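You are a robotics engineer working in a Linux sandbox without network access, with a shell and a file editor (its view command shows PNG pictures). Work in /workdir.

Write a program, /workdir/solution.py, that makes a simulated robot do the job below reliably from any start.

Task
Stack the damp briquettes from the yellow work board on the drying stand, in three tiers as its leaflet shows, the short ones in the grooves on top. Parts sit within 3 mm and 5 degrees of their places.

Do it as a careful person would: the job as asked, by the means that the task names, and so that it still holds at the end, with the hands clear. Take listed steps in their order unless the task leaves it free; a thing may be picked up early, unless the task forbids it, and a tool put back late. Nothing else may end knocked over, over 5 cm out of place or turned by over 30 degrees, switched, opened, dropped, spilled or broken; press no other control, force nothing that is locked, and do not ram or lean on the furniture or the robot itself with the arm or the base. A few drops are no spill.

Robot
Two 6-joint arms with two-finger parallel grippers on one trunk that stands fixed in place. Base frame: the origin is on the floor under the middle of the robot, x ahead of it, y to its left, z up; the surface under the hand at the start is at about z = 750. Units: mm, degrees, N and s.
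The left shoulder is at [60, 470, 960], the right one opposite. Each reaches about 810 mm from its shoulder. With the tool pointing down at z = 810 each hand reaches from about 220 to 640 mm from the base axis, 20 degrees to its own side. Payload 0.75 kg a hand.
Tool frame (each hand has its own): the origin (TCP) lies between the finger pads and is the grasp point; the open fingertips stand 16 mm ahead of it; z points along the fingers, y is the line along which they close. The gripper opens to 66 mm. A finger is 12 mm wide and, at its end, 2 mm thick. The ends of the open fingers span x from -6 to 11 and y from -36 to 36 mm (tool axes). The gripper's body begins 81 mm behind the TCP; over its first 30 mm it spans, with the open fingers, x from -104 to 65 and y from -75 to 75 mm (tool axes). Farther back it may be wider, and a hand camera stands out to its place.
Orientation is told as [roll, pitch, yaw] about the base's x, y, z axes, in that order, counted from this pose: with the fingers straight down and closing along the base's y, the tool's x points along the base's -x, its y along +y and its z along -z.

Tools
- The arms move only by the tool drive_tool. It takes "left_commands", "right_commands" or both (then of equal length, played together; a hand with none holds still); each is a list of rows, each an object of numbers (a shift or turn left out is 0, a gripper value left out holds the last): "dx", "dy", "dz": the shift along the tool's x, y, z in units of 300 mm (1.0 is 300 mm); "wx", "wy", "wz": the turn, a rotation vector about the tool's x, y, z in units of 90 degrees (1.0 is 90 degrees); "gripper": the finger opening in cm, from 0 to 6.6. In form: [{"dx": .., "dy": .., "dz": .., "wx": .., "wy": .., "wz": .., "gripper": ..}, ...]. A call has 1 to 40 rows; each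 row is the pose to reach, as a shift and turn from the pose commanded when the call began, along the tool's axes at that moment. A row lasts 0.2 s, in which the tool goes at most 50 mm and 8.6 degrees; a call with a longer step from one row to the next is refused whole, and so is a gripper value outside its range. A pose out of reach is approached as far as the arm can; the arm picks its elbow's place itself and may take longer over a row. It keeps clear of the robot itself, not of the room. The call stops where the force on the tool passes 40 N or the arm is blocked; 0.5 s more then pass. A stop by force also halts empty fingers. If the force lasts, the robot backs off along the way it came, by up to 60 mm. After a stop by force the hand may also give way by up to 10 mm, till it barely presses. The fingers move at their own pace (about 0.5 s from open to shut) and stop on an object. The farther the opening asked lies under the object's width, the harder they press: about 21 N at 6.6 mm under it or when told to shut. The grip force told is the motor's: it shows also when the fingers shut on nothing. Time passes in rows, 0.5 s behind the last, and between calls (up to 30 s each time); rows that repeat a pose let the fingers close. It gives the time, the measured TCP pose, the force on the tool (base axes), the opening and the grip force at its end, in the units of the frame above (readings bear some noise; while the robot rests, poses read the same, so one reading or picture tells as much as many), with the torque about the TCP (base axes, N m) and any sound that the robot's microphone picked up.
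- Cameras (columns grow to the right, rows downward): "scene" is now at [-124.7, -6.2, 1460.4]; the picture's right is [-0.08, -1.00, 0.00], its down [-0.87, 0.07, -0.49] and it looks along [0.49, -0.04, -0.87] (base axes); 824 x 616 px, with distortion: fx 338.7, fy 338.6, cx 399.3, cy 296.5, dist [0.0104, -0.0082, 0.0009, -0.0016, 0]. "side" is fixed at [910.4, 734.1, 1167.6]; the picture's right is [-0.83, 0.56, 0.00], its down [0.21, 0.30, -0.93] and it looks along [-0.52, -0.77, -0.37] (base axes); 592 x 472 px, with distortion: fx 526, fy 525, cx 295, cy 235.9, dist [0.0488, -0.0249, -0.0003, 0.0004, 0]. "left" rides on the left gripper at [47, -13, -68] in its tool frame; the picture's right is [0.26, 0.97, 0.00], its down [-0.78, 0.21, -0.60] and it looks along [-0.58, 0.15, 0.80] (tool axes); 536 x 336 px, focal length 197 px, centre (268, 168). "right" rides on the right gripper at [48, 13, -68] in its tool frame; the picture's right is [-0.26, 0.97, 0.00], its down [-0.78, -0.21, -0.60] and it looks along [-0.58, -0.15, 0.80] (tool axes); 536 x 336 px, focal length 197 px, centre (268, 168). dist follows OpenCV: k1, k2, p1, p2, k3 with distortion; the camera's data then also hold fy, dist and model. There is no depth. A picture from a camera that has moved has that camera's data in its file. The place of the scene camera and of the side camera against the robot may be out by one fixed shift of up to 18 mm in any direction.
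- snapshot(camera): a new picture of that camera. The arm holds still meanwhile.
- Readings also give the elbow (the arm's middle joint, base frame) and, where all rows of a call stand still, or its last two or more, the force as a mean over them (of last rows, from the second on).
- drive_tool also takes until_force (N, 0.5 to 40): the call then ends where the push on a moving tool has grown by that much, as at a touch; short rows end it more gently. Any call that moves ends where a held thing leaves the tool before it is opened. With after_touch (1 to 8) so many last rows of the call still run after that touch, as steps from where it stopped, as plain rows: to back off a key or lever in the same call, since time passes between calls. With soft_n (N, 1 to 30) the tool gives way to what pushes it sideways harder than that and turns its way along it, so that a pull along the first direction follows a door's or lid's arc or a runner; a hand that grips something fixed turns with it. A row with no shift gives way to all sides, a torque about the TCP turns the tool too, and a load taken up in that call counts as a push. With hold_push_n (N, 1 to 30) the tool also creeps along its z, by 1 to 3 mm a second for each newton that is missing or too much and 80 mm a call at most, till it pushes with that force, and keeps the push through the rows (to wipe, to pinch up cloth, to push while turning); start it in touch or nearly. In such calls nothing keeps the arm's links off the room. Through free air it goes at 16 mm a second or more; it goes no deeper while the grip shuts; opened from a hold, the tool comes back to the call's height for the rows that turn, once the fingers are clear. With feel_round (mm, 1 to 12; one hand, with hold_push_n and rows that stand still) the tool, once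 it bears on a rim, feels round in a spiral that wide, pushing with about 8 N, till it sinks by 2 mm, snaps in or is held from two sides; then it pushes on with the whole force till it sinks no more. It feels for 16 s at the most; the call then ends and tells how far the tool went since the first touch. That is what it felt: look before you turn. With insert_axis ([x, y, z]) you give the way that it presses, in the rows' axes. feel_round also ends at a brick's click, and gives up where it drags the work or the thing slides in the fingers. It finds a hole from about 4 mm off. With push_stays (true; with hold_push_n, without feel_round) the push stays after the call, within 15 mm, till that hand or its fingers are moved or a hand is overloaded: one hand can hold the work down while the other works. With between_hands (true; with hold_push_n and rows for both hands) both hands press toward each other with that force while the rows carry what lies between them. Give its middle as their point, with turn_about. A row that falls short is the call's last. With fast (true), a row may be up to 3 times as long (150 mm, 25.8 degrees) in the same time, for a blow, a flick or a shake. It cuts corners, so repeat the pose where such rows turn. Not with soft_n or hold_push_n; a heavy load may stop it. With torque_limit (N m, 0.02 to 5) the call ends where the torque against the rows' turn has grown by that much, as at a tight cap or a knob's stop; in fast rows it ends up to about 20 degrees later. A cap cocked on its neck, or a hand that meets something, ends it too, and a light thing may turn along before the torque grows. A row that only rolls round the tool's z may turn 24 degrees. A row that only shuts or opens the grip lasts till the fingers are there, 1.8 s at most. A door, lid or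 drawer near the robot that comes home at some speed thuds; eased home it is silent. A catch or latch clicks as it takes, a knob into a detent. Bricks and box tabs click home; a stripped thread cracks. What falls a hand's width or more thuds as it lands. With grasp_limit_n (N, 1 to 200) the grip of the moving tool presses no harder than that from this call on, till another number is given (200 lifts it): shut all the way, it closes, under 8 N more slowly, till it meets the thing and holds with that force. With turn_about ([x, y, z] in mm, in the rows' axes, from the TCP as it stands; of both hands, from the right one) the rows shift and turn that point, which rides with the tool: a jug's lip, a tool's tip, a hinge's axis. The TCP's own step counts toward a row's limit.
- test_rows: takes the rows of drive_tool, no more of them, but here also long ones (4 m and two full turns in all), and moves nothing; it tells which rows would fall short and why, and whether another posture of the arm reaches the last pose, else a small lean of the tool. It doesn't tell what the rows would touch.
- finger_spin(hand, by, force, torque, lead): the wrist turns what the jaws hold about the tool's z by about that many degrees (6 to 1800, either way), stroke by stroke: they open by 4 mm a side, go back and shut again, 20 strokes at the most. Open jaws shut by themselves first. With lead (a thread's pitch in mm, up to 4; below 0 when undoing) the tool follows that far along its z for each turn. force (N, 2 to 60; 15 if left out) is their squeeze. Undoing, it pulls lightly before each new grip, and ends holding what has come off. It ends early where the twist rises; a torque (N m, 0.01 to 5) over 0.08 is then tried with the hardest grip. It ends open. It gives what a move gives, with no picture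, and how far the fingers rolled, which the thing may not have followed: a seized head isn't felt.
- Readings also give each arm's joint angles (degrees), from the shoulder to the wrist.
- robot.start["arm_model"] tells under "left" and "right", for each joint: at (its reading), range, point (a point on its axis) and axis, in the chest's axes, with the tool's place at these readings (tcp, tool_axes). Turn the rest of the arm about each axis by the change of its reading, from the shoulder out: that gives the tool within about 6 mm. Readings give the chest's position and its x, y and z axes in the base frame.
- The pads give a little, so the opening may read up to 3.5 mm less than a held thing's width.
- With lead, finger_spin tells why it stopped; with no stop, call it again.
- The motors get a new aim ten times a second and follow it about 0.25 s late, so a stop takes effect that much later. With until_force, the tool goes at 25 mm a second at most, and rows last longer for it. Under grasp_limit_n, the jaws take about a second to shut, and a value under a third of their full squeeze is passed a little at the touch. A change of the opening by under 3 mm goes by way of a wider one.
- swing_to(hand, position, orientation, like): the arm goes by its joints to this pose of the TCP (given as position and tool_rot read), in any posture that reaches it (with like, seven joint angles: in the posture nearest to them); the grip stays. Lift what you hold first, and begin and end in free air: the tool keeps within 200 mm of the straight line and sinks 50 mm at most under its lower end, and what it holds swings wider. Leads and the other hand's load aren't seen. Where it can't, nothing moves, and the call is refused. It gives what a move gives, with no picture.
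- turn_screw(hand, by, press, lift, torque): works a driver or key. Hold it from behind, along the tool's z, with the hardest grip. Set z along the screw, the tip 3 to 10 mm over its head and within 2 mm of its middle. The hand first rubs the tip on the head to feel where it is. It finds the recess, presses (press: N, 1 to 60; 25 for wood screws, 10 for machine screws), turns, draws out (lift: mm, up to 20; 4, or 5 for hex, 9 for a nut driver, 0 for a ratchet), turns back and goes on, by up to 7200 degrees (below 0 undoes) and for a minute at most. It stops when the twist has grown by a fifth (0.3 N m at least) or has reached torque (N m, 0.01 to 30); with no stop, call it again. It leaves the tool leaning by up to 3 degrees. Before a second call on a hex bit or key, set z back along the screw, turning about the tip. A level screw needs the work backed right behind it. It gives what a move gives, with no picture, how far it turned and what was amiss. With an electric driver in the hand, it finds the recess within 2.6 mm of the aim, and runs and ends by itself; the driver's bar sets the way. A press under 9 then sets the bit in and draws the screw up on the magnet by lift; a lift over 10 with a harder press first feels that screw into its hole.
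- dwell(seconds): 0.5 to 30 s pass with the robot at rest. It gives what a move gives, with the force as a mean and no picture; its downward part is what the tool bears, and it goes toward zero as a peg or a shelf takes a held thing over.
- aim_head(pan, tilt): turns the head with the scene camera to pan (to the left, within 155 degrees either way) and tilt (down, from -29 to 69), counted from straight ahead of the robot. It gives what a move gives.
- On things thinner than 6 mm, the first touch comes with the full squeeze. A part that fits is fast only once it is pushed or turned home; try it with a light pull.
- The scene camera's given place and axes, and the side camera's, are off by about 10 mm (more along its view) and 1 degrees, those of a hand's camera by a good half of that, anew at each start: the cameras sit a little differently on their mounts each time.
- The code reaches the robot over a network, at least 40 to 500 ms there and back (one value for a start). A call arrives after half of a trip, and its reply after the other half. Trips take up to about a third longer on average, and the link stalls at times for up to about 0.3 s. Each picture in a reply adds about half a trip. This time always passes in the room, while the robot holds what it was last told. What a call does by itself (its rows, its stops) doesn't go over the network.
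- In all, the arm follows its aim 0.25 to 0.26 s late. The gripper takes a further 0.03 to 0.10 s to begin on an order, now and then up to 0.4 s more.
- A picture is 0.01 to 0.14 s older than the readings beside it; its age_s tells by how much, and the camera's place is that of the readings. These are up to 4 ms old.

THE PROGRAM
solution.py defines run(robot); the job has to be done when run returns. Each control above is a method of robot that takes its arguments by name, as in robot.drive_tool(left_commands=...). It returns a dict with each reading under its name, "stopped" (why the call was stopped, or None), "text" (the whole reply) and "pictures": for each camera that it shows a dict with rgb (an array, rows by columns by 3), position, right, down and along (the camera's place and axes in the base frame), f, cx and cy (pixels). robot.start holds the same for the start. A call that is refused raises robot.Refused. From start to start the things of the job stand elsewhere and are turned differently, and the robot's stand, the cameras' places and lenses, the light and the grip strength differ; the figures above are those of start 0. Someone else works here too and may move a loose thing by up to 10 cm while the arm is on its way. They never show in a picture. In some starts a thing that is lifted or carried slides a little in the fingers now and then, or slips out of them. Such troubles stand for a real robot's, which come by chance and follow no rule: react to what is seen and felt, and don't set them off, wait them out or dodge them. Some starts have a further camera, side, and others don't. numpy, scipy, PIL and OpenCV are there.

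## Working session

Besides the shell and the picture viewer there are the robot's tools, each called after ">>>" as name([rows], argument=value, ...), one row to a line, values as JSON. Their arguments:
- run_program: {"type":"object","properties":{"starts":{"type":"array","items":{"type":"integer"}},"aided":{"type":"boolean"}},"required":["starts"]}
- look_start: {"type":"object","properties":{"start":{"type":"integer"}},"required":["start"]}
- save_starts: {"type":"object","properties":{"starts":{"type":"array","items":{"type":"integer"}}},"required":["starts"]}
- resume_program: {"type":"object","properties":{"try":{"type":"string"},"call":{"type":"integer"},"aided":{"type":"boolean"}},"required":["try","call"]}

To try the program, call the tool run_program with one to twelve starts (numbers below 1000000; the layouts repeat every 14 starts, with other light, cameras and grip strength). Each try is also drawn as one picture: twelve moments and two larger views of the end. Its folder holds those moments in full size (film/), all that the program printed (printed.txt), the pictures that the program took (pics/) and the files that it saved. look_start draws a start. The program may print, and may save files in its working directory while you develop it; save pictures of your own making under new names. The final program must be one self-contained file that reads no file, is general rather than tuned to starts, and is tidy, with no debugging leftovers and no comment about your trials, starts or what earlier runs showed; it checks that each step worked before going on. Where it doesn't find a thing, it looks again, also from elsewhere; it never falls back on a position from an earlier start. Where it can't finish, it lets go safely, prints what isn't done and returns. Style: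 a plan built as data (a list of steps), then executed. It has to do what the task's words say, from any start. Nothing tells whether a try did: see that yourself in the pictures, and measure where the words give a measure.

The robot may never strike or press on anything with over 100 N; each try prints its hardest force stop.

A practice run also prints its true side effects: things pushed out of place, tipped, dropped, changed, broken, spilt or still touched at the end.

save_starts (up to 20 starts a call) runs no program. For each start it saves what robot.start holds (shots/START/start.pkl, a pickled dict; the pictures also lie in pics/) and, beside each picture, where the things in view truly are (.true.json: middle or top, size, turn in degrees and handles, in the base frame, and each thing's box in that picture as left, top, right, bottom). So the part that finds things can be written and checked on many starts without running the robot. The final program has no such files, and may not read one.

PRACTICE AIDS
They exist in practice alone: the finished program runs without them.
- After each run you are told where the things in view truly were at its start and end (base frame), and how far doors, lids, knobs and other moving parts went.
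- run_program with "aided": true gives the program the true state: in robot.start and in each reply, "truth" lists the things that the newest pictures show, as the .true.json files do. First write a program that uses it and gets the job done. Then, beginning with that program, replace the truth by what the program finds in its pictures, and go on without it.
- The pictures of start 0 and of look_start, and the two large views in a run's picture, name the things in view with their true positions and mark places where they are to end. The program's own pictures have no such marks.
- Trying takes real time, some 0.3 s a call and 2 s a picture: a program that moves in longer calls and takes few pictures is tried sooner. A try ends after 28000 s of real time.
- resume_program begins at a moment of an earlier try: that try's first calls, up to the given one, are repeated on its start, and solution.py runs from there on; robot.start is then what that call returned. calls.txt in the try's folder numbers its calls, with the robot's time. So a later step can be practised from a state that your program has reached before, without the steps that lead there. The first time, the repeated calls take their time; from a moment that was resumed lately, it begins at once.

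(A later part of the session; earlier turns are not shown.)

```bash
cd /workdir; ls; ls runs | tail -15; wc -l src/*
```

```text
build.py
pics
runs
shots
solution.py
src
src_009
src_011
src_014
src_015
src_016
start0
tmp
015_start67
015_start68
015_start69
016_start70
016_start71
016_start73
016_start74
016_start75
016_start77
016_start78
016_start79
016_start80
016_start81
016_start82
016_start83
  184 src/a_geom.py
   50 src/b_shapes.py
  107 src/c2_search.py
  267 src/c_view.py
  247 src/d_arm.py
  219 src/e_world.py
  286 src/f_plan.py
  422 src/g_job.py
 1782 total
```

```bash
cd /workdir; cat src/g_job.py
```

```text
# ---------------------------------------------------------------- the plan (places in the stand's frame)

Step = namedtuple("Step", "name shape places")


def tier(k):
    return [pose((x * NOTCH_PITCH, 0, FIRST_TIER + k * TIER + RADIUS), turn(Z, 90)) for x in (-1.5, -0.5, 0.5, 1.5)]


def rails(k):
    return [pose((0, y * RAIL_GAP, FIRST_TIER + k * TIER)) for y in (-0.5, 0.5)]


def grooves(*numbers):
    rise = np.sqrt(2) * RADIUS * (1 + 1 / np.cos(np.radians(GROOVE_ROLL))) - NOTCH_PITCH / 2
    return [shifted(tier(2)[k], (NOTCH_PITCH / 2, 0, rise)) for k in numbers]


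PLAN = [Step("first tier", LONG, tier(0)),
        Step("first pair of rails", RAIL, rails(0)),
        Step("second tier", LONG, tier(1)),
        Step("second pair of rails", RAIL, rails(1)),
        Step("third tier", LONG, tier(2)),
        Step("middle groove", SHORT, grooves(1)),
        Step("outer grooves", SHORT, grooves(0, 2))]

# ---------------------------------------------------------------- carrying it out

PARKING = {"left": pose((260, 620, 1080), DOWN), "right": pose((240, -620, 1100), DOWN)}
HEAD = dict(pan=5, tilt=54)
PATIENCE = 11                                               # transfers in a row that may go without a part more stacked
SQUEEZE = {LONG: 16, SHORT: 16, RAIL: 200}                  # N; the damp ones are held gently
ROUGH = np.array([1.2, 1.2, 1.5, 2.0, 2.0, 1.5])            # tolerances: mm along x, y, z and degrees about them
FINE = np.array([0.5, 0.5, 0.9, 0.8, 0.8, 0.4])
CLEARANCE = {LONG: 1.6, SHORT: 2.0, RAIL: 1.0}              # parts are lined up this high, clear of what is below
SEATED = {LONG: (2.1, 3.5, 4), SHORT: (2.8, 4.5, 4), RAIL: (4, 4, 4)}     # the misfit that a stacked part may show
DISTURBED = (3.6, 4.5, 5)                                                 # and the misfit at which it is laid anew later


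def misfit(part, place):
    """How far a part is from a place: mm sideways, mm in height and degrees. It may lie either way round."""
    off = inverse(place) @ part.pose
    cosine = abs(off[0, 0]) if part.shape is not RAIL else min(abs(off[0, 0]), off[2, 2])
    return np.array([size(off[:2, 3]), abs(off[2, 3]), np.degrees(np.arccos(min(cosine, 1)))])


def level_of(part):
    """The height of a briquette's middle or of a rail's beam."""
    return part.at[2] + TIER * (part.shape is RAIL)


class Job:
    def __init__(self, robot):
        self.robot, self.world, self.eye, self.carried = robot, None, None, None
        self.arms = [Arm(robot, name) for name in PARKING]

    # ------------------------------------------------------------ looking

    def scene_view(self):
        view = View(self.robot.snapshot(camera="scene")["pictures"]["scene"])
        view.pose = view.pose if self.eye is None else self.eye
        return view

    def survey(self):
        for arm in self.arms:
            self.park(arm)
        self.world.survey(self.scene_view(), held=[arm.held for arm in self.arms])

    def look(self, arm, spans, view=None):
        """Fit what is near the hand to a picture of its camera, which also tells where the hand truly is."""
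        view = view or arm.snapshot()
        if not (self.match(arm, view, spans, 1) or self.match(arm, view, (30, 10, 4), 4)):
            raise Trouble(f"the {arm.name} hand's picture does not show what was expected")
        if arm.held is not None and (arm.grain is None or arm.grain.has_moved(view)):
            self.find_in_hand(arm, view)
        return view

    def match(self, arm, view, spans, leeway):
        """Tells whether the picture shows, on the whole, what is expected. Only then is it believed."""
        world, tool, fingers = self.world, arm.tool, arm.fingers()
        near = [p for p in world.parts if size(p.at - tool[:3, 3]) < 240 and p is not arm.held]
        wanted = [world.stand, world.board] + world.give_slack(near)
        before, view.pose, world.board.slack = [body.pose for body in wanted], tool @ arm.mount, FLAT / 4
        step, doubt = fit(view, world.bodies + fingers, wanted, arm.calibration.tool_doubt(arm.joints) * leeway, tool,
                          fingers + [p for p in world.parts if p is arm.held], spans)
        world.board.slack = None
        matched = sum((body.support - 0.6) * body.seen for body in wanted if body not in world.loose()) > -6
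        for body, T in zip(wanted, before):
            if not matched or body.support < 0.5:
                body.pose = T
        if matched:
            arm.calibration.correct(arm.joints, step, doubt)
        if arm.held is not None:
            arm.held.pose = arm.tool @ arm.in_hand
        return matched

    def find_in_hand(self, arm, view):
        """See how the held part sits between the fingers. If it has shifted there, seek it farther afield."""
        part, bodies, firm = arm.held, self.world.bodies + arm.fingers(), arm.grip_used.firm
        start, (closing, tcp) = part.pose, inverse(arm.in_hand)[:3, 1::2].T
        view.pose, part.pivot = arm.tool @ arm.mount, pose(tcp * (part.shape is RAIL))
        part.slack = np.r_[2.5 - 2.1 * np.abs(closing), (0.8 if firm else 3) + 2.2 * np.abs(closing)]
        part.slack[3] *= 1 if part.shape is RAIL else 0.001
        fit(view, bodies, [part], spans=(10, 5, 4))
        if part.support < 0.7:
            moves = [np.zeros(6)] + [np.r_[way * mm, 0 * X] for way in (np.cross(closing, Z), Z) for mm in (-12, -6, 6, 12)]
            if abs(closing[0]) < 0.5:
                moves += [np.r_[0 * X, closing * degrees] for degrees in (-30, -20, -10, 10, 20, 30)]
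            if part.shape is RAIL and not firm:
                moves += [np.r_[0 * X, X * degrees] for degrees in (-36, -24, -12, 12, 24, 36)]
            rivals = [Body(part.shape, start @ part.pivot @ step_pose(move) @ inverse(part.pivot)) for move in moves]
            for rival in rivals:
                rival.pivot, rival.slack = part.pivot, part.slack * (1.5 if firm else 2.5)
            choose(view, bodies, part, rivals, (20, 10, 5, 4), lead=8)
        if part.shape is SHORT:
            clear = part.support > (0.55 if size(part.at - start[:3, 3]) < 3 else 0.72) and part.seen > 42
        else:
            clear = part.support > 0.45 and part.seen > 12
        if not clear:
            part.pose = start
        arm.in_hand = inverse(arm.tool) @ part.pose
        arm.grain = Grain(view, part, arm.fingers()) if clear and part.shape is SHORT else None

    @staticmethod
    def in_doubt(arm):
        """Whether it is unclear how the part sits in the hand. Over the stack, a short one hardly has an outline."""
        part = arm.held
        return arm.grain is None if part.shape is SHORT else (part.support - 0.45) * part.seen < -3

    def identify(self, arm, view, part):
        """Make sure from close by whether a briquette is long or short, or whether a rail stands or lies."""
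        rivals = [Body(RAIL, T) for T in part.twins] if part.shape is RAIL else [
            Body(shape, part.pose @ pose(X * mm)) for shape in (LONG, SHORT) for mm in (-15.5, 15.5)]
        if rivals:
            choose(view, self.world.bodies + arm.fingers(), part, self.world.give_slack(rivals), (22, 8, 4), lead=5)

    def peek(self, point):
        """Look at a point from close by, with the camera of the nearer hand."""
        arm = min(self.arms, key=lambda a: size(a.linkage.shoulder - point))
        self.clear_way_for(arm)
        self.go(arm, viewpoint(arm, point, 160, self.world.bodies), OPEN)
        return arm, self.look(arm, (14, 6, 4))

    def search(self, shape):
        """Look over the work area with the hands' cameras till a loose part of this shape is found."""
        world = self.world
        doubtful = [p.at for p in world.loose() if shape is not RAIL and world.missing(p.shape) < 0]
        grid = [(x, y, 30) for y in (0, 230, -230, -420) for x in (60, 230, -110)]
        for point in world.last_seen[shape][-1:] + doubtful + list(apply(world.board.pose, grid)):
            try:
                arm, view = self.peek(point)
            except Trouble:
                continue
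            for part in [p for p in world.loose() if p.shape is not RAIL and p.seen > 30]:
                self.identify(arm, view, part)
            if not world.loose(shape):
                world.add_new(view, arm.fingers())
            if world.loose(shape):
                return
        raise Trouble(f"no further {shape.name} is to be seen")

    def calibrate(self, arm):
        """Find the camera on the hand by the fingers' outline, and the hand in the world by the stand."""
        world, good = self.world, 0
        for distance, opening in ((190, OPEN), (120, 36), (240, 50), (160, OPEN), (200, 36), (140, 50)):
            self.go(arm, viewpoint(arm, world.stand.at, distance, world.bodies), opening)
            view, fingers = arm.snapshot(), arm.fingers()
            fit(view, fingers, fingers, np.diag([5, 5, 5, 0.4, 0.4, 0.4]) ** 2 / (1 + 3 * good), spans=(45, 14, 6, 4))
            if sum(finger.support for finger in fingers) < 1.35:
                continue
            arm.mount = inverse(arm.tool) @ view.pose
            if not good:
                arm.calibration = Calibration(arm.linkage)
                view.pose, doubt = arm.tool @ arm.mount, arm.calibration.tool_doubt(arm.joints)
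                arm.calibration.correct(arm.joints, align(view, world.bodies + arm.fingers(), doubt, arm.tool), doubt)
            matched = self.match(arm, view, (14, 6, 4), 1)
            good = good + 1 if matched and world.stand.seen > 100 and world.stand.support > 0.7 else 0
            if good == 2:
                return self.park(arm)
        raise Trouble(f"the {arm.name} hand's camera does not find the stand")

    # ------------------------------------------------------------ moving

    def go(self, arm, joints, opening=None):
        obstacles = [b for b in self.world.bodies if b is not arm.held]
        arm.travel(route(arm, joints, obstacles, max(arm.width, opening or 0)), opening)

    def park(self, arm):
        joints = arm.linkage.solve(PARKING[arm.name])
        if np.abs(arm.joints - joints).max() > 5:
            self.go(arm, joints)

    def clear_way_for(self, arm):
        for other in self.arms:
            if other is not arm:
                self.park(other)

    def get_ready(self):
        for arm in self.arms:
            here = arm.linkage.forward(arm.joints)
            above = shifted(here, Z * max(PARKING[arm.name][2, 3] - here[2, 3], 0))
            arm.travel([arm.linkage.solve(T, 30) for T in (above, PARKING[arm.name])], OPEN)
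            arm.take_aim()
        self.robot.aim_head(**HEAD)
        view = self.scene_view()
        self.world, self.eye = World(view), view.pose
        for arm in self.arms:
            self.calibrate(arm)

    def take(self, hold):
        """Look at a part from above, close in, grip it, lift it and see how it sits in the hand."""
        arm, grip, part = hold.arm, hold.grip, hold.target
        shape, stance = part.shape, upright(part)

        def tool(back):
            return part.pose @ hold.turn @ grip.pose @ pose(-back * Z)

        self.clear_way_for(arm)
        self.go(arm, arm.calibration.solve(tool(75)), grip.opening)
        for back, spans in ((34, (22, 8, 4)), (3, (10, 5, 4))):
            view = self.look(arm, spans)
            if back > 30:
                self.identify(arm, view, part)
            if part.support < 0.55:
                self.world.forget(part)
                self.world.mirages.append(part.at)
            if part.support < 0.55 or part.shape is not shape or upright(part) != stance:
                raise Trouble(f"the {shape.name} is not where it seemed to be")
            arm.glide(tool(back))
        arm.settle(tool(0), ROUGH)
        arm.grip(0, SQUEEZE[shape])
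        if abs(arm.width - grip.width + 1) > (4 if grip.firm else 7):
            arm.grip(grip.opening)
            arm.glide(tool(60))
            raise Trouble(f"the fingers did not close properly on the {shape.name}")
        arm.held, arm.in_hand, arm.grip_used, arm.grain = part, inverse(grip.pose), grip, None
        self.carried, part.twins = part, []
        arm.glide(shifted(arm.tool, 30 * Z))
        self.look(arm, (14, 6, 4))
        if self.in_doubt(arm):
            self.go(arm, arm.calibration.solve(shifted(arm.tool, 50 * Z)))
            self.look(arm, (14, 6, 4))

    def put(self, hold):
        """Bring the held part over its target, line it up by eye, lower it, let go and see how it sits."""
        arm, part, target = hold.arm, hold.arm.held, hold.target
        on_pegs = part.shape is RAIL and target.place is not None
        last, tolerance = 19.0 if on_pegs else CLEARANCE[part.shape], ROUGH if target.place is None else FINE

        def tool(above):
            return shifted(target.pose, above * Z) @ hold.turn @ inverse(arm.in_hand)

        def look(spans):
            self.look(arm, spans)
            if target.place is not None and self.in_doubt(arm):
                arm.grip_used = arm.grip_used._replace(firm=None)
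                raise Slid(f"it is not clear how the {part.shape.name} sits in the hand")

        self.go(arm, arm.calibration.solve(tool(last + 28)))
        look((12, 5, 4))
        arm.glide(tool(last + 4))
        for leeway in np.linspace(1.4, 2.6, 7):
            arm.settle(tool(last), tolerance)
            look((6, 4))
            if (np.abs(step_between(arm.tool, tool(last))) > leeway * tolerance).any():
                continue
            if not on_pegs:
                break
            arm.glide(tool(-3), pace=6, free=False)
            self.look(arm, (10, 5, 4))
            if (misfit(part, target.pose) < (2.5, 2.5, 2)).all():
                break
            arm.glide(tool(last + 4), free=False)
        else:
            raise Trouble(f"the {part.shape.name} could not be brought home")
        self.release(arm)
        self.look(arm, (10, 5, 4))
        if target.place is not None:
            if part.support < 0.5 or (misfit(part, target.pose) > SEATED[part.shape]).any():
                raise Trouble(f"the {part.shape.name} does not sit in its place")
            part.place = target.place
            part.pose = target.pose if on_pegs else part.pose

    def release(self, arm):
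        part, arm.held, self.carried = arm.held, None, None
        part.pose = part.pose if part.shape is RAIL else shifted(levelled(part.pose), -CLEARANCE[part.shape] * Z)
        arm.grip(arm.width + RELEASE_ROOM)
        arm.glide(arm.tool @ pose(-40 * Z))

    # ------------------------------------------------------------ the steps

    def open_places(self, step):
        places = [Body(step.shape, self.world.stand.pose @ place, place) for place in step.places]
        return [p for p in places if not any(part.place is p.place for part in self.world.parts)]

    def plan(self, parts, targets, bodies=None):
        return plan_transfer(self.world, self.arms, parts, targets, bodies or self.world.bodies)

    def carry(self, chain, targets):
        """Do the first stage of a chain. Where to put the part is decided anew once it is seen in the hand."""
        if chain is not None and self.carried is None:
            self.attempt(self.take, chain[0])
            chain = self.plan([self.carried], targets)
        if chain is None:
            raise Trouble(f"no hand can bring the {targets[0].shape.name} there")
        self.attempt(self.put, chain[1])

    @staticmethod
    def attempt(action, hold):
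        """Take or put. If that fails, the same hold is less likely to be chosen again."""
        try:
            action(hold)
        except Trouble as trouble:
            if not isinstance(trouble, Slid):
                hold.arm.mishaps.append(hold.target.pose @ hold.turn @ hold.grip.pose)
            raise

    def make_room(self, parts, places):
        """Set aside a loose part that is in the way of those that are wanted."""
        world = self.world
        chain = self.plan(parts, places, [b for b in world.bodies if b not in world.loose()])
        if chain is None:
            raise Trouble(f"no hand reaches a {parts[0].shape.name}")

        def hindrance(body):
            return sum(min(crowding(h.arm, (h.target.pose @ h.turn @ h.grip.pose)[None], [h.grip.opening], [body])[0], 50)
                       + max(22 - gaps(apply(h.target.pose, h.target.shape.probes), [body]).min(), 0) for h in chain)

        blocker = max((p for p in world.loose() if p is not chain[0].target), key=hindrance, default=None)
        spots = [s for s in free_spots(world, blocker.shape, world.bodies)[::5] if not hindrance(s)] if blocker else []
        if not spots:
            raise Trouble(f"there is no room to handle a {parts[0].shape.name}")
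        self.carry(self.plan([blocker], spots), spots)

    def transfer(self, step):
        """Bring one part to a place of the step, or at least nearer to that."""
        world, targets = self.world, self.open_places(step)
        astray = [self.carried] if self.carried else sorted(filter(world.on_stand, world.loose()), key=level_of)[-1:]
        if astray and astray[0].shape is not step.shape:
            targets = free_spots(world, astray[0].shape, world.bodies)
        elif not world.loose(step.shape):
            self.search(step.shape)
        parts = astray or world.loose(step.shape)
        chain = self.plan(parts, targets)
        if chain is None and not astray:
            self.peek(parts[0].at)
            chain = self.plan(parts, targets)
        if chain is None and not astray:
            self.make_room(parts, targets)
        else:
            self.carry(chain, targets)

    def inspect(self):
        """An uncovered briquette that was seen out of its place loses that, and so do the short ones on it."""
        stacked = [p for p in self.world.parts if p.place is not None]
        top = max((level_of(p) for p in stacked if p.shape is not SHORT), default=0)
        for part in [p for p in stacked if p.shape is not RAIL and level_of(p) > top - 10 and p.seen > 25]:
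            if part.place is not None and (misfit(part, self.world.stand.pose @ part.place) > DISTURBED).any():
                print(f"a {part.shape.name} has been pushed out of its place")
                for other in stacked:
                    if other is part or (size(other.at - part.at) < 45 and other.at[2] > part.at[2] + 10):
                        other.place = None

    def note_loss(self):
        """If the carried part has left the hand, it is expected straight below on the stand, or sought anew."""
        part, world = self.carried, self.world
        if part is not None and all(arm.held is None for arm in self.arms):
            part.pose, self.carried = shifted(part.pose, -room_below(part, world.bodies) * Z), None
            if not world.on_stand(part):
                world.forget(part)

    def to_do(self):
        return [step for step in PLAN if self.world is None or self.open_places(step)]

    def stack(self):
        """Work on the first step with an open place, till there is none. Give up when that gets nowhere."""
        most, idle = 0, 0
        while steps := self.to_do():
            try:
                if self.carried is None or idle % 3 == 2:
                    self.survey()
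                self.transfer(steps[0])
            except (Trouble, self.robot.Refused) as trouble:
                print(f"{steps[0].name}: {trouble}")
                self.note_loss()
            self.inspect()
            stacked = len(self.world.parts) - len(self.world.loose())
            most, idle = max(most, stacked), 0 if stacked > most else idle + 1
            if idle > PATIENCE:
                raise Trouble(f"the {steps[0].name} makes no headway")

    def set_down(self, arm):
        """Put the held part on a free spot of the board, or else on whatever is straight below it."""
        for _ in range(3):
            with contextlib.suppress(Trouble):
                if arm.held is not None:
                    spots = free_spots(self.world, arm.held.shape, self.world.bodies)
                    self.carry(self.plan([arm.held], spots), spots)
        if arm.held is not None:
            arm.glide(shifted(arm.tool, (3 - room_below(arm.held, self.world.bodies)) * Z), free=False)
            self.release(arm)

    def finish(self):
        """Set down what is still held, and take the hands away."""
        for arm in self.arms if self.world else ():
            for action in (self.set_down, self.park):
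                try:
                    action(arm)
                except (Trouble, self.robot.Refused) as trouble:
                    print(trouble)


def run(robot):
    job = Job(robot)
    try:
        job.get_ready()
        job.stack()
    except Exception as trouble:
        print(f"Stopped: {trouble}.")
    job.finish()
    left = ", ".join(step.name for step in job.to_do())
    print(f"Not done: {left}." if left else "All briquettes are stacked.")
```

```bash
cd /workdir; cat src/c_view.py
```

```text
# ---------------------------------------------------------------- pictures, and fitting shapes to them

TINT = np.array([(0, 0), (0.05, 0.13), (0.19, 0.12), (-0.11, -0.20), (-0.02, -0.01),    # each material's
                 (0.07, 0.28), (0.40, 0.11), (0.02, 0.0)])                              # (r - g, g - b) / brightness


def tint_of(rgb):
    total = rgb.sum(-1, keepdims=True) + 25
    return (rgb[..., :2] - rgb[..., 1:]) / total


class View:
    """A picture without distortion, and the pose of its camera (x right, y down, z ahead)."""

    def __init__(self, picture):
        rgb = np.asarray(picture["rgb"], np.float32)
        self.f = np.array([picture["f"], picture.get("fy", picture["f"])], float)
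        self.centre = np.array([picture["cx"], picture["cy"]], float) - 0.5
        if picture.get("dist") is not None:
            K = np.array([[self.f[0], 0, self.centre[0]], [0, self.f[1], self.centre[1]], [0, 0, 1]])
            rgb = cv2.undistort(rgb, K, np.asarray(picture["dist"], float))
        self.rgb = cv2.GaussianBlur(rgb, (0, 0), 0.7)
        self.limits, self.white = np.array(rgb.shape[1::-1]) - 1, np.percentile(self.rgb.max(-1), 90)
        axes = Rotation.from_matrix(np.array([picture[k] for k in ("right", "down", "along")]).T)
        self.pose = pose(picture["position"], axes.as_matrix())

    def project(self, points):
        local = apply(inverse(self.pose), points)
        return local[..., :2] / np.maximum(local[..., 2:], 1.0) * self.f + self.centre

    def rays(self, pixels):
        flat = (np.asarray(pixels, float) - self.centre) / self.f
        return unit(np.c_[flat, np.ones(len(flat))]) @ self.pose[:3, :3].T

    def shows(self, pixels, border=0):
        return ((pixels >= border) & (pixels <= self.limits - border)).all(-1)

    def sample(self, image, pixels):
        if not pixels.size:
            return np.zeros(pixels.shape[:-1] + image.shape[2:])
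        pixels = pixels.astype(np.float32)
        return cv2.remap(image, pixels[..., 0], pixels[..., 1], cv2.INTER_LINEAR, borderMode=cv2.BORDER_REPLICATE)

    def onto(self, pixels, height):
        """The points at that height which show at these pixels."""
        rays = self.rays(pixels)
        return self.pose[:3, 3] + rays * (height - self.pose[2, 3]) / rays[:, 2:]

    def likeness(self, material):
        """For each pixel, from -1 to 1: does it show this material? WHITE and COAL differ in brightness."""
        tint, light = tint_of(self.rgb), self.rgb.max(-1) / self.white
        rivals = {BLUE, YELLOW, ORANGE} if material == COAL else {BLUE, YELLOW, ORANGE, WOOD, COAL}
        own = COAL if material == WHITE else material
        gaps = [np.linalg.norm(tint - TINT[m], axis=-1) for m in [own] + list(rivals - {own})]
        like = np.clip((np.min(gaps[1:], axis=0) - gaps[0]) / 0.04 + (material == COAL) * 0.8, -1, 1)
        if own == COAL:
            like = np.minimum(like, np.clip((light - 0.5) * (12 if material == WHITE else -12), -1, 1))
        return like.astype(np.float32)

    def outline(self, shape, place, border=4):
        """The patch of pixels that a shape would cover, and the column and row where the patch begins."""
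        pieces = [np.clip(self.project(apply(place, s.corners)), -600, 1400) for s in shape.solids]
        low = np.floor(np.vstack(pieces).min(0)).astype(int) - border
        patch = np.zeros(np.ceil(np.vstack(pieces).max(0) - low).astype(int)[::-1] + border + 1, np.uint8)
        for corners in pieces:
            cv2.fillConvexPoly(patch, cv2.convexHull(np.round((corners - low) * 8).astype(np.int32)), 1, shift=3)
        return cv2.erode(patch, np.ones((2, 2), np.uint8)), low

    def cast(self, bodies, pixels):
        """What the bodies would show at these pixels: distance, material, face normal, body number."""
        rays, n = self.rays(pixels), len(pixels)
        distance, material = np.full(n, np.inf), np.zeros(n, int)
        normal, owner = np.zeros((n, 3)), np.full(n, -1)
        for number, body in enumerate(bodies):
            axes = body.pose[:3, :3]
            origin, local = (self.pose[:3, 3] - body.at) @ axes, rays @ axes
            hull = body.shape.hull
            near = np.arange(n)
            if hull.distance(origin[None])[0] > 0:
                near = np.flatnonzero(hull.hit(origin, local)[0] < distance)
            for solid in body.shape.solids if len(near) else ():
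                reach, face = solid.hit(origin, local[near])
                first = reach < distance[near]
                i = near[first]
                distance[i], material[i], owner[i] = reach[first], solid.material, number
                normal[i] = solid.planes[face[first], :3] @ axes.T
        return distance, material, normal, owner


Edges = namedtuple("Edges", "body row point pixel across sides")


def visible_edges(view, bodies, wanted, pitch=4):
    """Points on those edges of the wanted bodies that should show in the picture."""
    eye, found = view.pose[:3, 3], []
    for number, body in enumerate(bodies):
        if body not in wanted:
            continue
        edges = body.shape.edges
        sight = apply(inverse(body.pose), eye) - edges[:, :3]
        left, right = (sight * edges[:, 6:9]).sum(1) > 0, (sight * edges[:, 9:12]).sum(1) > 0
        rows = np.flatnonzero(np.where(edges[:, 12] > 0, left != right, left | right))
        points = apply(body.pose, edges[rows, :3])
        pixels = view.project(points)
        along = view.project(points + 0.5 * edges[rows, 3:6] @ body.pose[:3, :3].T) - pixels
        across = unit(along)[:, ::-1] * (1, -1)
        good = view.shows(pixels, 3) & ((points - eye) @ view.pose[:3, 2] > 15)
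        slant = np.round(np.arctan2(along[:, 1], along[:, 0]) % np.pi / 0.8)
        cells = np.round(pixels / pitch) @ (8.0, 8000.0) + slant
        keep = np.flatnonzero(good)[np.unique(cells[good], return_index=True)[1]]
        found.append((np.full(len(keep), number), rows[keep], points[keep], pixels[keep], across[keep]))
    number, rows, points, pixels, across = (np.concatenate(column) for column in zip(*found))
    probes = pixels[:, None] + across[:, None] * np.array([-2.5, -0.6, 0.6, 2.5])[:, None]
    distance, material, normal, owner = (a.reshape(len(pixels), 4, *a.shape[1:])
                                         for a in view.cast(bodies, probes.reshape(-1, 2)))
    own_distance = np.linalg.norm(points - eye, axis=1)[:, None]
    hidden = (distance < own_distance - 8 - own_distance / 50)[:, 1:3]
    own = ((owner == number[:, None])[:, 1:3] & ~hidden).any(1) & ~hidden.any(1)
    plain = (material[:, 0] == material[:, 1]) & (material[:, 2] == material[:, 3])
    sides = material[:, 1:3]
    faint = (sides == WOOD).all(1) & ((normal[:, 1] * normal[:, 2]).sum(1) < 0.9)
    faint |= (sides == COAL).all(1) & (owner[:, 1] != owner[:, 2])
    lit = view.sample(view.rgb, probes).max((1, 2)) > view.white / 12
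    of_finger = np.array([b.shape.solids[0].material == FINGER for b in bodies])[number]
    usable = np.where(of_finger, (sides == FINGER).any(1), ~np.isin(sides, (NOTHING, FINGER)).any(1))
    keep = own & plain & usable & lit & ((sides[:, 0] != sides[:, 1]) | faint)
    return Edges(number[keep], rows[keep], points[keep], pixels[keep], across[keep], sides[keep])


def edge_evidence(view, edges, span):
    """Across each edge point: how much each pixel looks like that edge, and where the edge then lies."""
    offsets = np.arange(-span - 3, span + 4)
    pixels = edges.pixel[:, None] + edges.across[:, None] * offsets[:, None]
    rgb = view.sample(view.rgb, pixels)
    tint = tint_of(rgb)

    def rise(a):
        return (a[:, 4:-2] + a[:, 5:-1] - a[:, 2:-4] - a[:, 1:-5]) / 2

    before, after = edges.sides.T
    expected = TINT[after] - TINT[before]
    strength = (rise(tint) * expected[:, None]).sum(-1) / ((expected ** 2).sum(1)[:, None] + 1e-9)
    middle = (tint[:, 5:-1] + tint[:, 1:-5] - (TINT[after] + TINT[before])[:, None]) / 2
    strength *= np.exp(-(middle ** 2).sum(-1) / (2 * 0.11 ** 2))
    any_change = np.minimum(np.hypot(rise(np.log(rgb.sum(-1) + 30)) * 1.5, np.linalg.norm(rise(tint), axis=-1) * 3), 0.35)
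    strength = np.maximum(strength, any_change * ((before == after) | (before == WOOD) | (after == WOOD))[:, None])
    light = rgb.max(-1) / view.white + 0.01
    coloured = np.linalg.norm(tint - TINT[COAL], axis=-1) / (0.075 + 0.008 / light)
    for material, unlike in ((COAL, np.maximum(coloured, light / 0.55)), (FINGER, (light / 0.42) ** 2)):
        outward = (before == material) * 1.0 - (after == material)
        change = rise(np.log(unlike.clip(0.6, 1.8))) * outward[:, None]
        strength[outward != 0] = np.maximum(change, strength * (material == COAL))[outward != 0]
    strength = np.tanh(np.maximum(strength, 0) * 1.5) * view.shows(pixels, 1)[:, 3:-3]

    contrast = rgb[:, 6:] - rgb[:, :-6]
    slopes = np.stack([((rgb[:, k + 1:rgb.shape[1] - 5 + k] - rgb[:, k:rgb.shape[1] - 6 + k]) * contrast).sum(-1)
                       for k in range(6)], -1)
    slopes = np.maximum(slopes, 0) ** 2 + 1e-6
    exact = offsets[3:-3] + slopes @ (np.arange(6) - 2.5) / slopes.sum(-1)
    return strength, exact


def pixel_rates(view, edges, frame):
    """How far each edge point moves across itself for each mm and degree of a step in that frame."""
    local = apply(inverse(view.pose), edges.point)
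    lateral = edges.across * view.f / local[:, 2:]
    pull = np.c_[lateral, -(lateral * local[:, :2]).sum(1) / local[:, 2]] @ view.pose[:3, :3].T @ frame[:3, :3]
    return np.c_[pull, np.radians(np.cross(apply(inverse(frame), edges.point), pull))]


def best_guess(strength, rates, span, tries=1500):
    """The step (in standard deviations), of many drawn at random, that lays the most edge points on edges."""
    rng, lines = np.random.default_rng(0), np.arange(len(rates))[:, None]
    mean = np.zeros(6)
    for shrink, blur in ((1.0, max(3.0, span / 7)), (0.4, max(2.0, span / 14)), (0.15, 1.2)):
        wide = cv2.GaussianBlur(strength.astype(np.float32), (0, 1), blur)
        steps = mean + shrink * rng.standard_normal((tries, 6))
        steps[0] = mean
        index = np.round(rates @ steps.T).astype(int) + span
        score = (wide[lines, np.clip(index, 0, 2 * span)] * (np.abs(index - span) <= span)).mean(0)
        mean = steps[np.argmax(score * np.exp(-0.01 * (steps ** 2).sum(1)))]
    return mean


def align(view, bodies, doubt, pivot):
    """The rough step of the camera, in the frame pivot, that lays the bodies' coloured areas on their colours."""
    pixels = np.mgrid[0:view.limits[0]:9, 0:view.limits[1]:9].reshape(2, -1).T
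    distance, material, _, _ = view.cast(bodies, pixels)
    areas = [(view.likeness(m) * (view.likeness(COAL) < 0),
              view.pose[:3, 3] + view.rays(pixels[material == m]) * distance[material == m, None])
             for m in (BLUE, WOOD, YELLOW, ORANGE) if (material == m).any()]
    rng, root = np.random.default_rng(0), np.linalg.cholesky(doubt)
    mean, spread = np.zeros(6), np.eye(6)
    for blur in (6, 5, 4, 3, 2, 2):
        draws = rng.multivariate_normal(mean, spread, 600)
        back = pivot @ inverse(step_pose(draws @ root.T)) @ inverse(pivot)
        score = -4 * (draws ** 2).sum(1)
        for image, points in areas:
            seen = view.project(apply(back, points))
            score += (view.sample(cv2.GaussianBlur(image, (0, 0), blur), seen) * view.shows(seen)).sum(1)
        best = draws[np.argsort(-score)[:40]]
        mean, spread = best.mean(0), 1.5 * np.cov(best.T)
    return root @ mean


def fit(view, bodies, wanted, doubt=None, pivot=None, riders=(), spans=(14, 6, 4)):
    """Move the camera and the wanted bodies that have slack till their edges match the picture.

    The camera steps in the frame pivot, as far as the covariance doubt allows, and the riders go with it.
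    Each wanted body is told the share of its edge points that found an edge.
    Returns the camera's step and its covariance."""
    movers = [b for b in wanted if b.slack is not None]
    roots = [np.zeros((6, 6)) if doubt is None else np.linalg.cholesky(doubt + 1e-8 * np.eye(6))]
    roots += [np.diag(b.slack) for b in movers]
    total, normal = np.zeros(6 * len(roots)), np.eye(6 * len(roots))
    pivot = view.pose if pivot is None else pivot
    for body in wanted:
        body.support, body.seen = 0.0, 0
    for span in spans:
        edges = visible_edges(view, bodies, wanted)
        if len(edges.body) < 6:
            break
        strength, exact = edge_evidence(view, edges, span)
        rides = np.isin(edges.body, [bodies.index(b) for b in riders])
        rates = [-pixel_rates(view, edges, pivot) * ~rides[:, None]]
        rates += [pixel_rates(view, edges, b.pose @ b.pivot) * (edges.body == bodies.index(b))[:, None] for b in movers]
        rates, step = np.hstack([r @ root for r, root in zip(rates, roots)]), np.zeros(len(total))
        for block in range(0, len(total), 6) if span > 8 else ():
            part = slice(block, block + 6)
            rows = np.flatnonzero(np.abs(rates[:, part]).sum(1) > 0.3)
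            if len(rows) > 5:
                moved = np.round(rates[rows] @ step).astype(int)[:, None] + np.arange(2 * span + 1)
                seen = np.take_along_axis(strength[rows], np.clip(moved, 0, 2 * span), 1)
                step[part] = best_guess(seen, rates[rows, part], span)
        offsets, lines = np.arange(-span, span + 1), np.arange(len(rates))
        for width in (3.5, 2.5, 2.0, 1.5) if span > 4 else (2.0, 1.5, 1.2):
            predicted = rates @ step
            pick = (strength ** 2 * np.exp(-(offsets - predicted[:, None]) ** 2 / (8 * width ** 2))).argmax(1)
            wish, trust = exact[lines, pick], strength[lines, pick]
            weight = trust ** 2 / (1 + ((wish - predicted) / width) ** 2) ** 2 / 4
            normal = rates.T @ (rates * weight[:, None]) + np.eye(len(total))
            step = np.linalg.solve(normal, rates.T @ (weight * wish) - total)
        total += step
        carried = pivot @ step_pose(roots[0] @ step[:6]) @ inverse(pivot)
        view.pose, pivot = carried @ view.pose, carried @ pivot
        for body in riders:
            body.pose = carried @ body.pose
        for k, body in enumerate(movers, 1):
            body.pose = body.pose @ body.pivot @ step_pose(roots[k] @ step[6 * k:6 * k + 6]) @ inverse(body.pivot)
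        matched = (trust > 0.3) & (np.abs(wish - rates @ step) < 2)
        for body in wanted:
            votes = (edges.body == bodies.index(body)) * np.where(edges.sides[:, 0] == edges.sides[:, 1], 0.4, 1)
            body.seen = float(votes.sum())
            body.support = float(votes @ matched / body.seen) if body.seen else 0.0
    return roots[0] @ total[:6], roots[0] @ inverse(normal)[:6, :6] @ roots[0].T


def choose(view, bodies, part, rivals, spans=(10, 5, 4), lead=0.0):
    """Let a fitted part take the shape and pose of a rival, if the picture bears that out better by this lead."""
    def score(body):
        return (2 * body.support - 1) * body.seen

    for rival in rivals:
        fit(view, [b for b in bodies if b is not part] + [rival], [rival], spans=spans)
    best = max(rivals, key=score)
    if score(best) > score(part) + lead:
        part.shape, part.pose, part.support, part.seen = best.shape, best.pose, best.support, best.seen
```

```bash
cd /workdir; awk '$1>=425 && $1<=460' runs/016_start75/log.txt | cut -c1-220 | head -80
```

```text
426 742     drive l 21 miss -1.8 0.9 2.6 0.3 -0.1 0.3 dq 82.14 -42.97 28.90 11.79 4.30 78.54 err 0.29 -0.30 -0.25 0.18 0.29 -0.00 F 3 2 2
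426 742 SCENE
427 742   fit#271 step 0.0 0.0 0.0 0.0 0.0 0.0 | sh100/34 sh100/30 sh100/24 0.0s
427 742   fit#272 step 0.0 0.0 0.0 0.0 0.0 0.0 | lo36/22 lo68/22 0.0s
427 742 SURVEY [0, 3, 0] cpu 99
427 742 TAKE right short 428 -224 776 hd 2  z 0.07 -0.21 -0.98 grip 0.0 5.0 5.1 q 39 45 88 -16 54 -44
429 749     drive r 22 miss 0.7 -0.1 -0.0 -0.1 -0.3 0.2 dq 81.02 49.31 -10.07 -14.34 -32.28 -5.49 err 0.03 -0.02 0.06 -0.29 -0.20 0.05 F 1 1 2
430 749   fit#273 step 0.3 0.2 -0.1 -0.0 0.0 -0.1 | st98/51 bo37/97 LO86/7 sh100/61 0.2s
431 752     drive r 5 miss -1.3 -0.5 0.4 -0.2 0.3 0.3 dq -0.93 4.09 1.59 0.05 -5.14 2.58 err 0.04 -0.06 0.04 0.10 0.35 -0.40 F -1 -1 3
432 752   fit#278 step -0.0 0.1 -0.0 -0.0 -0.0 -0.0 | st97/50 bo14/64 sh100/69 0.1s
432 752   fit#279 step 0.0 0.1 -0.0 -0.0 -0.0 -0.0 | st97/50 bo14/63 sh100/69 0.1s
432 752 PRINT middle groove: the right hand's picture does not show what was expected
434 759     drive r 23 miss -0.7 0.8 1.0 -0.1 0.1 0.3 dq -80.01 -53.17 8.44 14.36 37.33 3.50 err 0.16 -0.16 -0.07 -0.14 0.24 -0.16 F 3 -2 2
434 759 SCENE
435 759   fit#280 step 0.0 0.0 0.0 0.0 0.0 0.0 | sh100/34 sh100/30 sh100/24 0.0s
435 759   fit#281 step 0.0 0.0 0.0 0.0 0.0 0.0 | lo32/22 lo67/21 0.0s
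435 759 SURVEY [0, 3, 0] cpu 101
435 759 TAKE right short 323 -320 767 hd 11  z 0.04 -0.20 -0.98 grip 0.0 5.0 5.1 q 37 29 121 -20 38 -49
436 764     drive r 19 miss 0.1 0.4 -0.3 0.0 0.0 -0.0 dq 79.48 29.50 23.33 -14.62 -45.22 -13.40 err 0.02 0.08 -0.05 0.05 -0.05 0.00 F 0 0 2
437 764   fit#282 step 0.3 0.2 0.4 0.0 0.1 -0.0 | st96/53 bo45/91 sh100/66 0.1s
438 767     drive r 5 miss 0.9 -0.4 0.4 -0.1 -0.1 0.1 dq -0.86 6.15 1.90 -1.95 -7.91 2.36 err -0.03 -0.00 -0.08 -0.28 0.09 0.07 F 1 2 2
439 767   fit#287 step -0.1 -0.0 0.0 0.0 -0.0 0.0 | bo41/64 sh99/70 0.1s
439 767   fit#288 step -0.2 -0.0 0.1 0.0 -0.0 -0.0 | bo41/63 sh99/70 0.1s
439 767 PRINT middle groove: the right hand's picture does not show what was expected
440 772     drive r 19 miss 1.6 1.3 -0.3 0.0 -0.1 -0.0 dq -78.77 -35.57 -25.04 16.94 52.85 11.12 err 0.42 0.03 0.03 0.06 -0.14 0.43 F -1 -1 -4
440 772 SCENE
441 772   fit#289 step 0.0 0.0 0.0 0.0 0.0 0.0 | sh100/35 sh100/28 sh100/24 0.0s
441 772   fit#290 step 0.0 0.0 0.0 0.0 0.0 0.0 | lo36/22 lo68/22 0.0s
441 772 SURVEY [0, 3, 0] cpu 103
441 772 TAKE right short 323 -320 767 hd 11  z -0.04 0.20 -0.98 grip 0.0 5.0 5.1 q 19 26 127 26 29 73
442 777     drive r 16 miss 1.1 -0.4 0.4 0.0 0.1 0.5 dq 54.90 23.54 31.02 16.85 -53.25 119.73 err -0.21 0.20 -0.35 -0.01 0.39 -0.61 F 1 0 2
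443 777   fit#291 step -0.3 -0.1 0.1 0.0 -0.0 -0.0 | sh100/62 0.0s
444 780     drive r 6 miss 0.1 -0.9 -0.4 -0.2 0.2 -0.3 dq 2.72 7.43 1.57 3.87 -9.22 -2.07 err -0.14 0.13 -0.08 -0.22 0.15 0.34 F 2 0 1
445 780   fit#296 step -0.0 0.0 0.0 -0.0 0.0 -0.0 | sh96/69 0.0s
446 782     drive r 5 miss -0.4 -0.4 0.4 -0.2 0.1 -0.4 dq 1.47 6.01 0.50 4.66 -6.45 -4.16 err 0.02 -0.11 0.03 -0.35 0.11 0.75 F 1 0 3
447 783     drive r 1 miss 0.8 -0.3 -0.7 -0.0 -0.2 -0.1 dq 0.35 0.47 0.00 0.03 -0.71 -0.09 err -0.04 0.14 -0.00 0.06 -0.31 -0.09 F -0 0 3
448 784    grip (0, 16) 54.2 14.9
449 786     drive r 5 miss -2.8 -0.4 -1.5 0.1 0.5 0.2 dq 0.01 -6.04 -0.50 -4.50 6.02 5.22 err -0.10 0.18 0.28 0.51 0.13 -0.76 F -1 0 -5
450 786   fit#297 step 0.0 0.0 0.0 0.0 0.0 0.0 |  0.0s
450 786    inhand 94/54 at 395.2 -17.0 36.8 | 4.5 0.0 6.4 axis -0.001 -1.000 -0.001 up 0.21 0.00 -0.98 w 54.2
450 786 PUT right short 329 79 940 hd 1 place z -0.01 0.45 -0.89 grip 0.0 5.7 5.4 q 59 44 58 16 57 140
451 791     drive r 17 miss -2.8 0.9 -0.3 0.2 0.1 0.1 dq 39.50 22.70 -72.78 -6.11 27.11 62.60 err 0.25 -0.23 0.53 0.19 -0.50 -0.00 F 0 2 3
452 791   fit#299 step 0.4 -0.0 0.1 -0.0 0.0 0.0 | bo60/60 RA86/50 RA96/52 LO96/27 LO100/38 LO100/62 LO100/21 0.5s
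452 791    inhand 94/54 at -1.4 -2.7 210.8 | 4.5 0.0 6.4 axis -0.001 -1.000 -0.001 up 0.21 0.00 -0.98 w 54.2
453 793     drive r 4 miss 1.2 -1.7 0.8 0.0 0.3 -0.2 dq -0.28 0.98 2.85 0.52 -3.42 -1.42 err -0.28 -0.18 0.18 0.32 0.16 -0.13 F 0 1 2
454 794     drive r 1 miss 0.6 -1.0 -0.6 -0.1 0.2 0.1 dq 0.27 0.42 0.14 -0.18 -0.56 -0.05 err -0.17 0.02 0.06 0.23 0.15 -0.31 F 1 0 2
455 796     drive r 1 miss 0.6 0.2 0.1 0.2 0.1 -0.1 dq 0.14 0.00 0.00 -0.11 -0.22 0.20 err -0.08 0.00 0.03 0.19 -0.14 -0.10 F 0 2 -2
456 797     drive r 1 miss -0.1 0.5 0.2 0.1 0.0 -0.1 dq 0.09 -0.05 0.00 -0.19 0.07 0.10 err 0.03 -0.00 0.01 0.04 -0.13 0.09 F 5 7 -2
457 797   fit#300 step 0.3 0.0 -0.2 -0.0 0.0 -0.0 | bo62/47 RA78/50 RA92/39 LO83/18 LO92/39 LO96/59 LO89/20 0.4s
457 797    inhand 94/54 at -0.7 -0.0 183.5 | 4.5 0.0 6.4 axis -0.001 -1.000 -0.001 up 0.21 0.00 -0.98 w 54.2
458 798     drive r 1 miss -0.8 -1.1 -1.1 -0.3 0.2 0.0 dq 0.00 0.00 0.05 -0.12 0.12 0.00 err 0.02 -0.03 0.18 -0.05 0.20 0.05 F 1 0 0
459 799     drive r 1 miss 0.6 1.4 2.7 0.3 -0.2 0.1 dq 0.00 0.00 -0.08 0.00 -0.32 -0.07 err -0.00 0.02 -0.47 0.04 0.13 -0.08 F 0 0 -1
460 800     drive r 1 miss -0.9 -1.2 -1.1 -0.2 0.0 0.1 dq 0.00 0.09 0.18 -0.06 0.23 0.15 err 0.02 -0.15 0.42 0.00 -0.06 -0.15 F 0 2 2
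```

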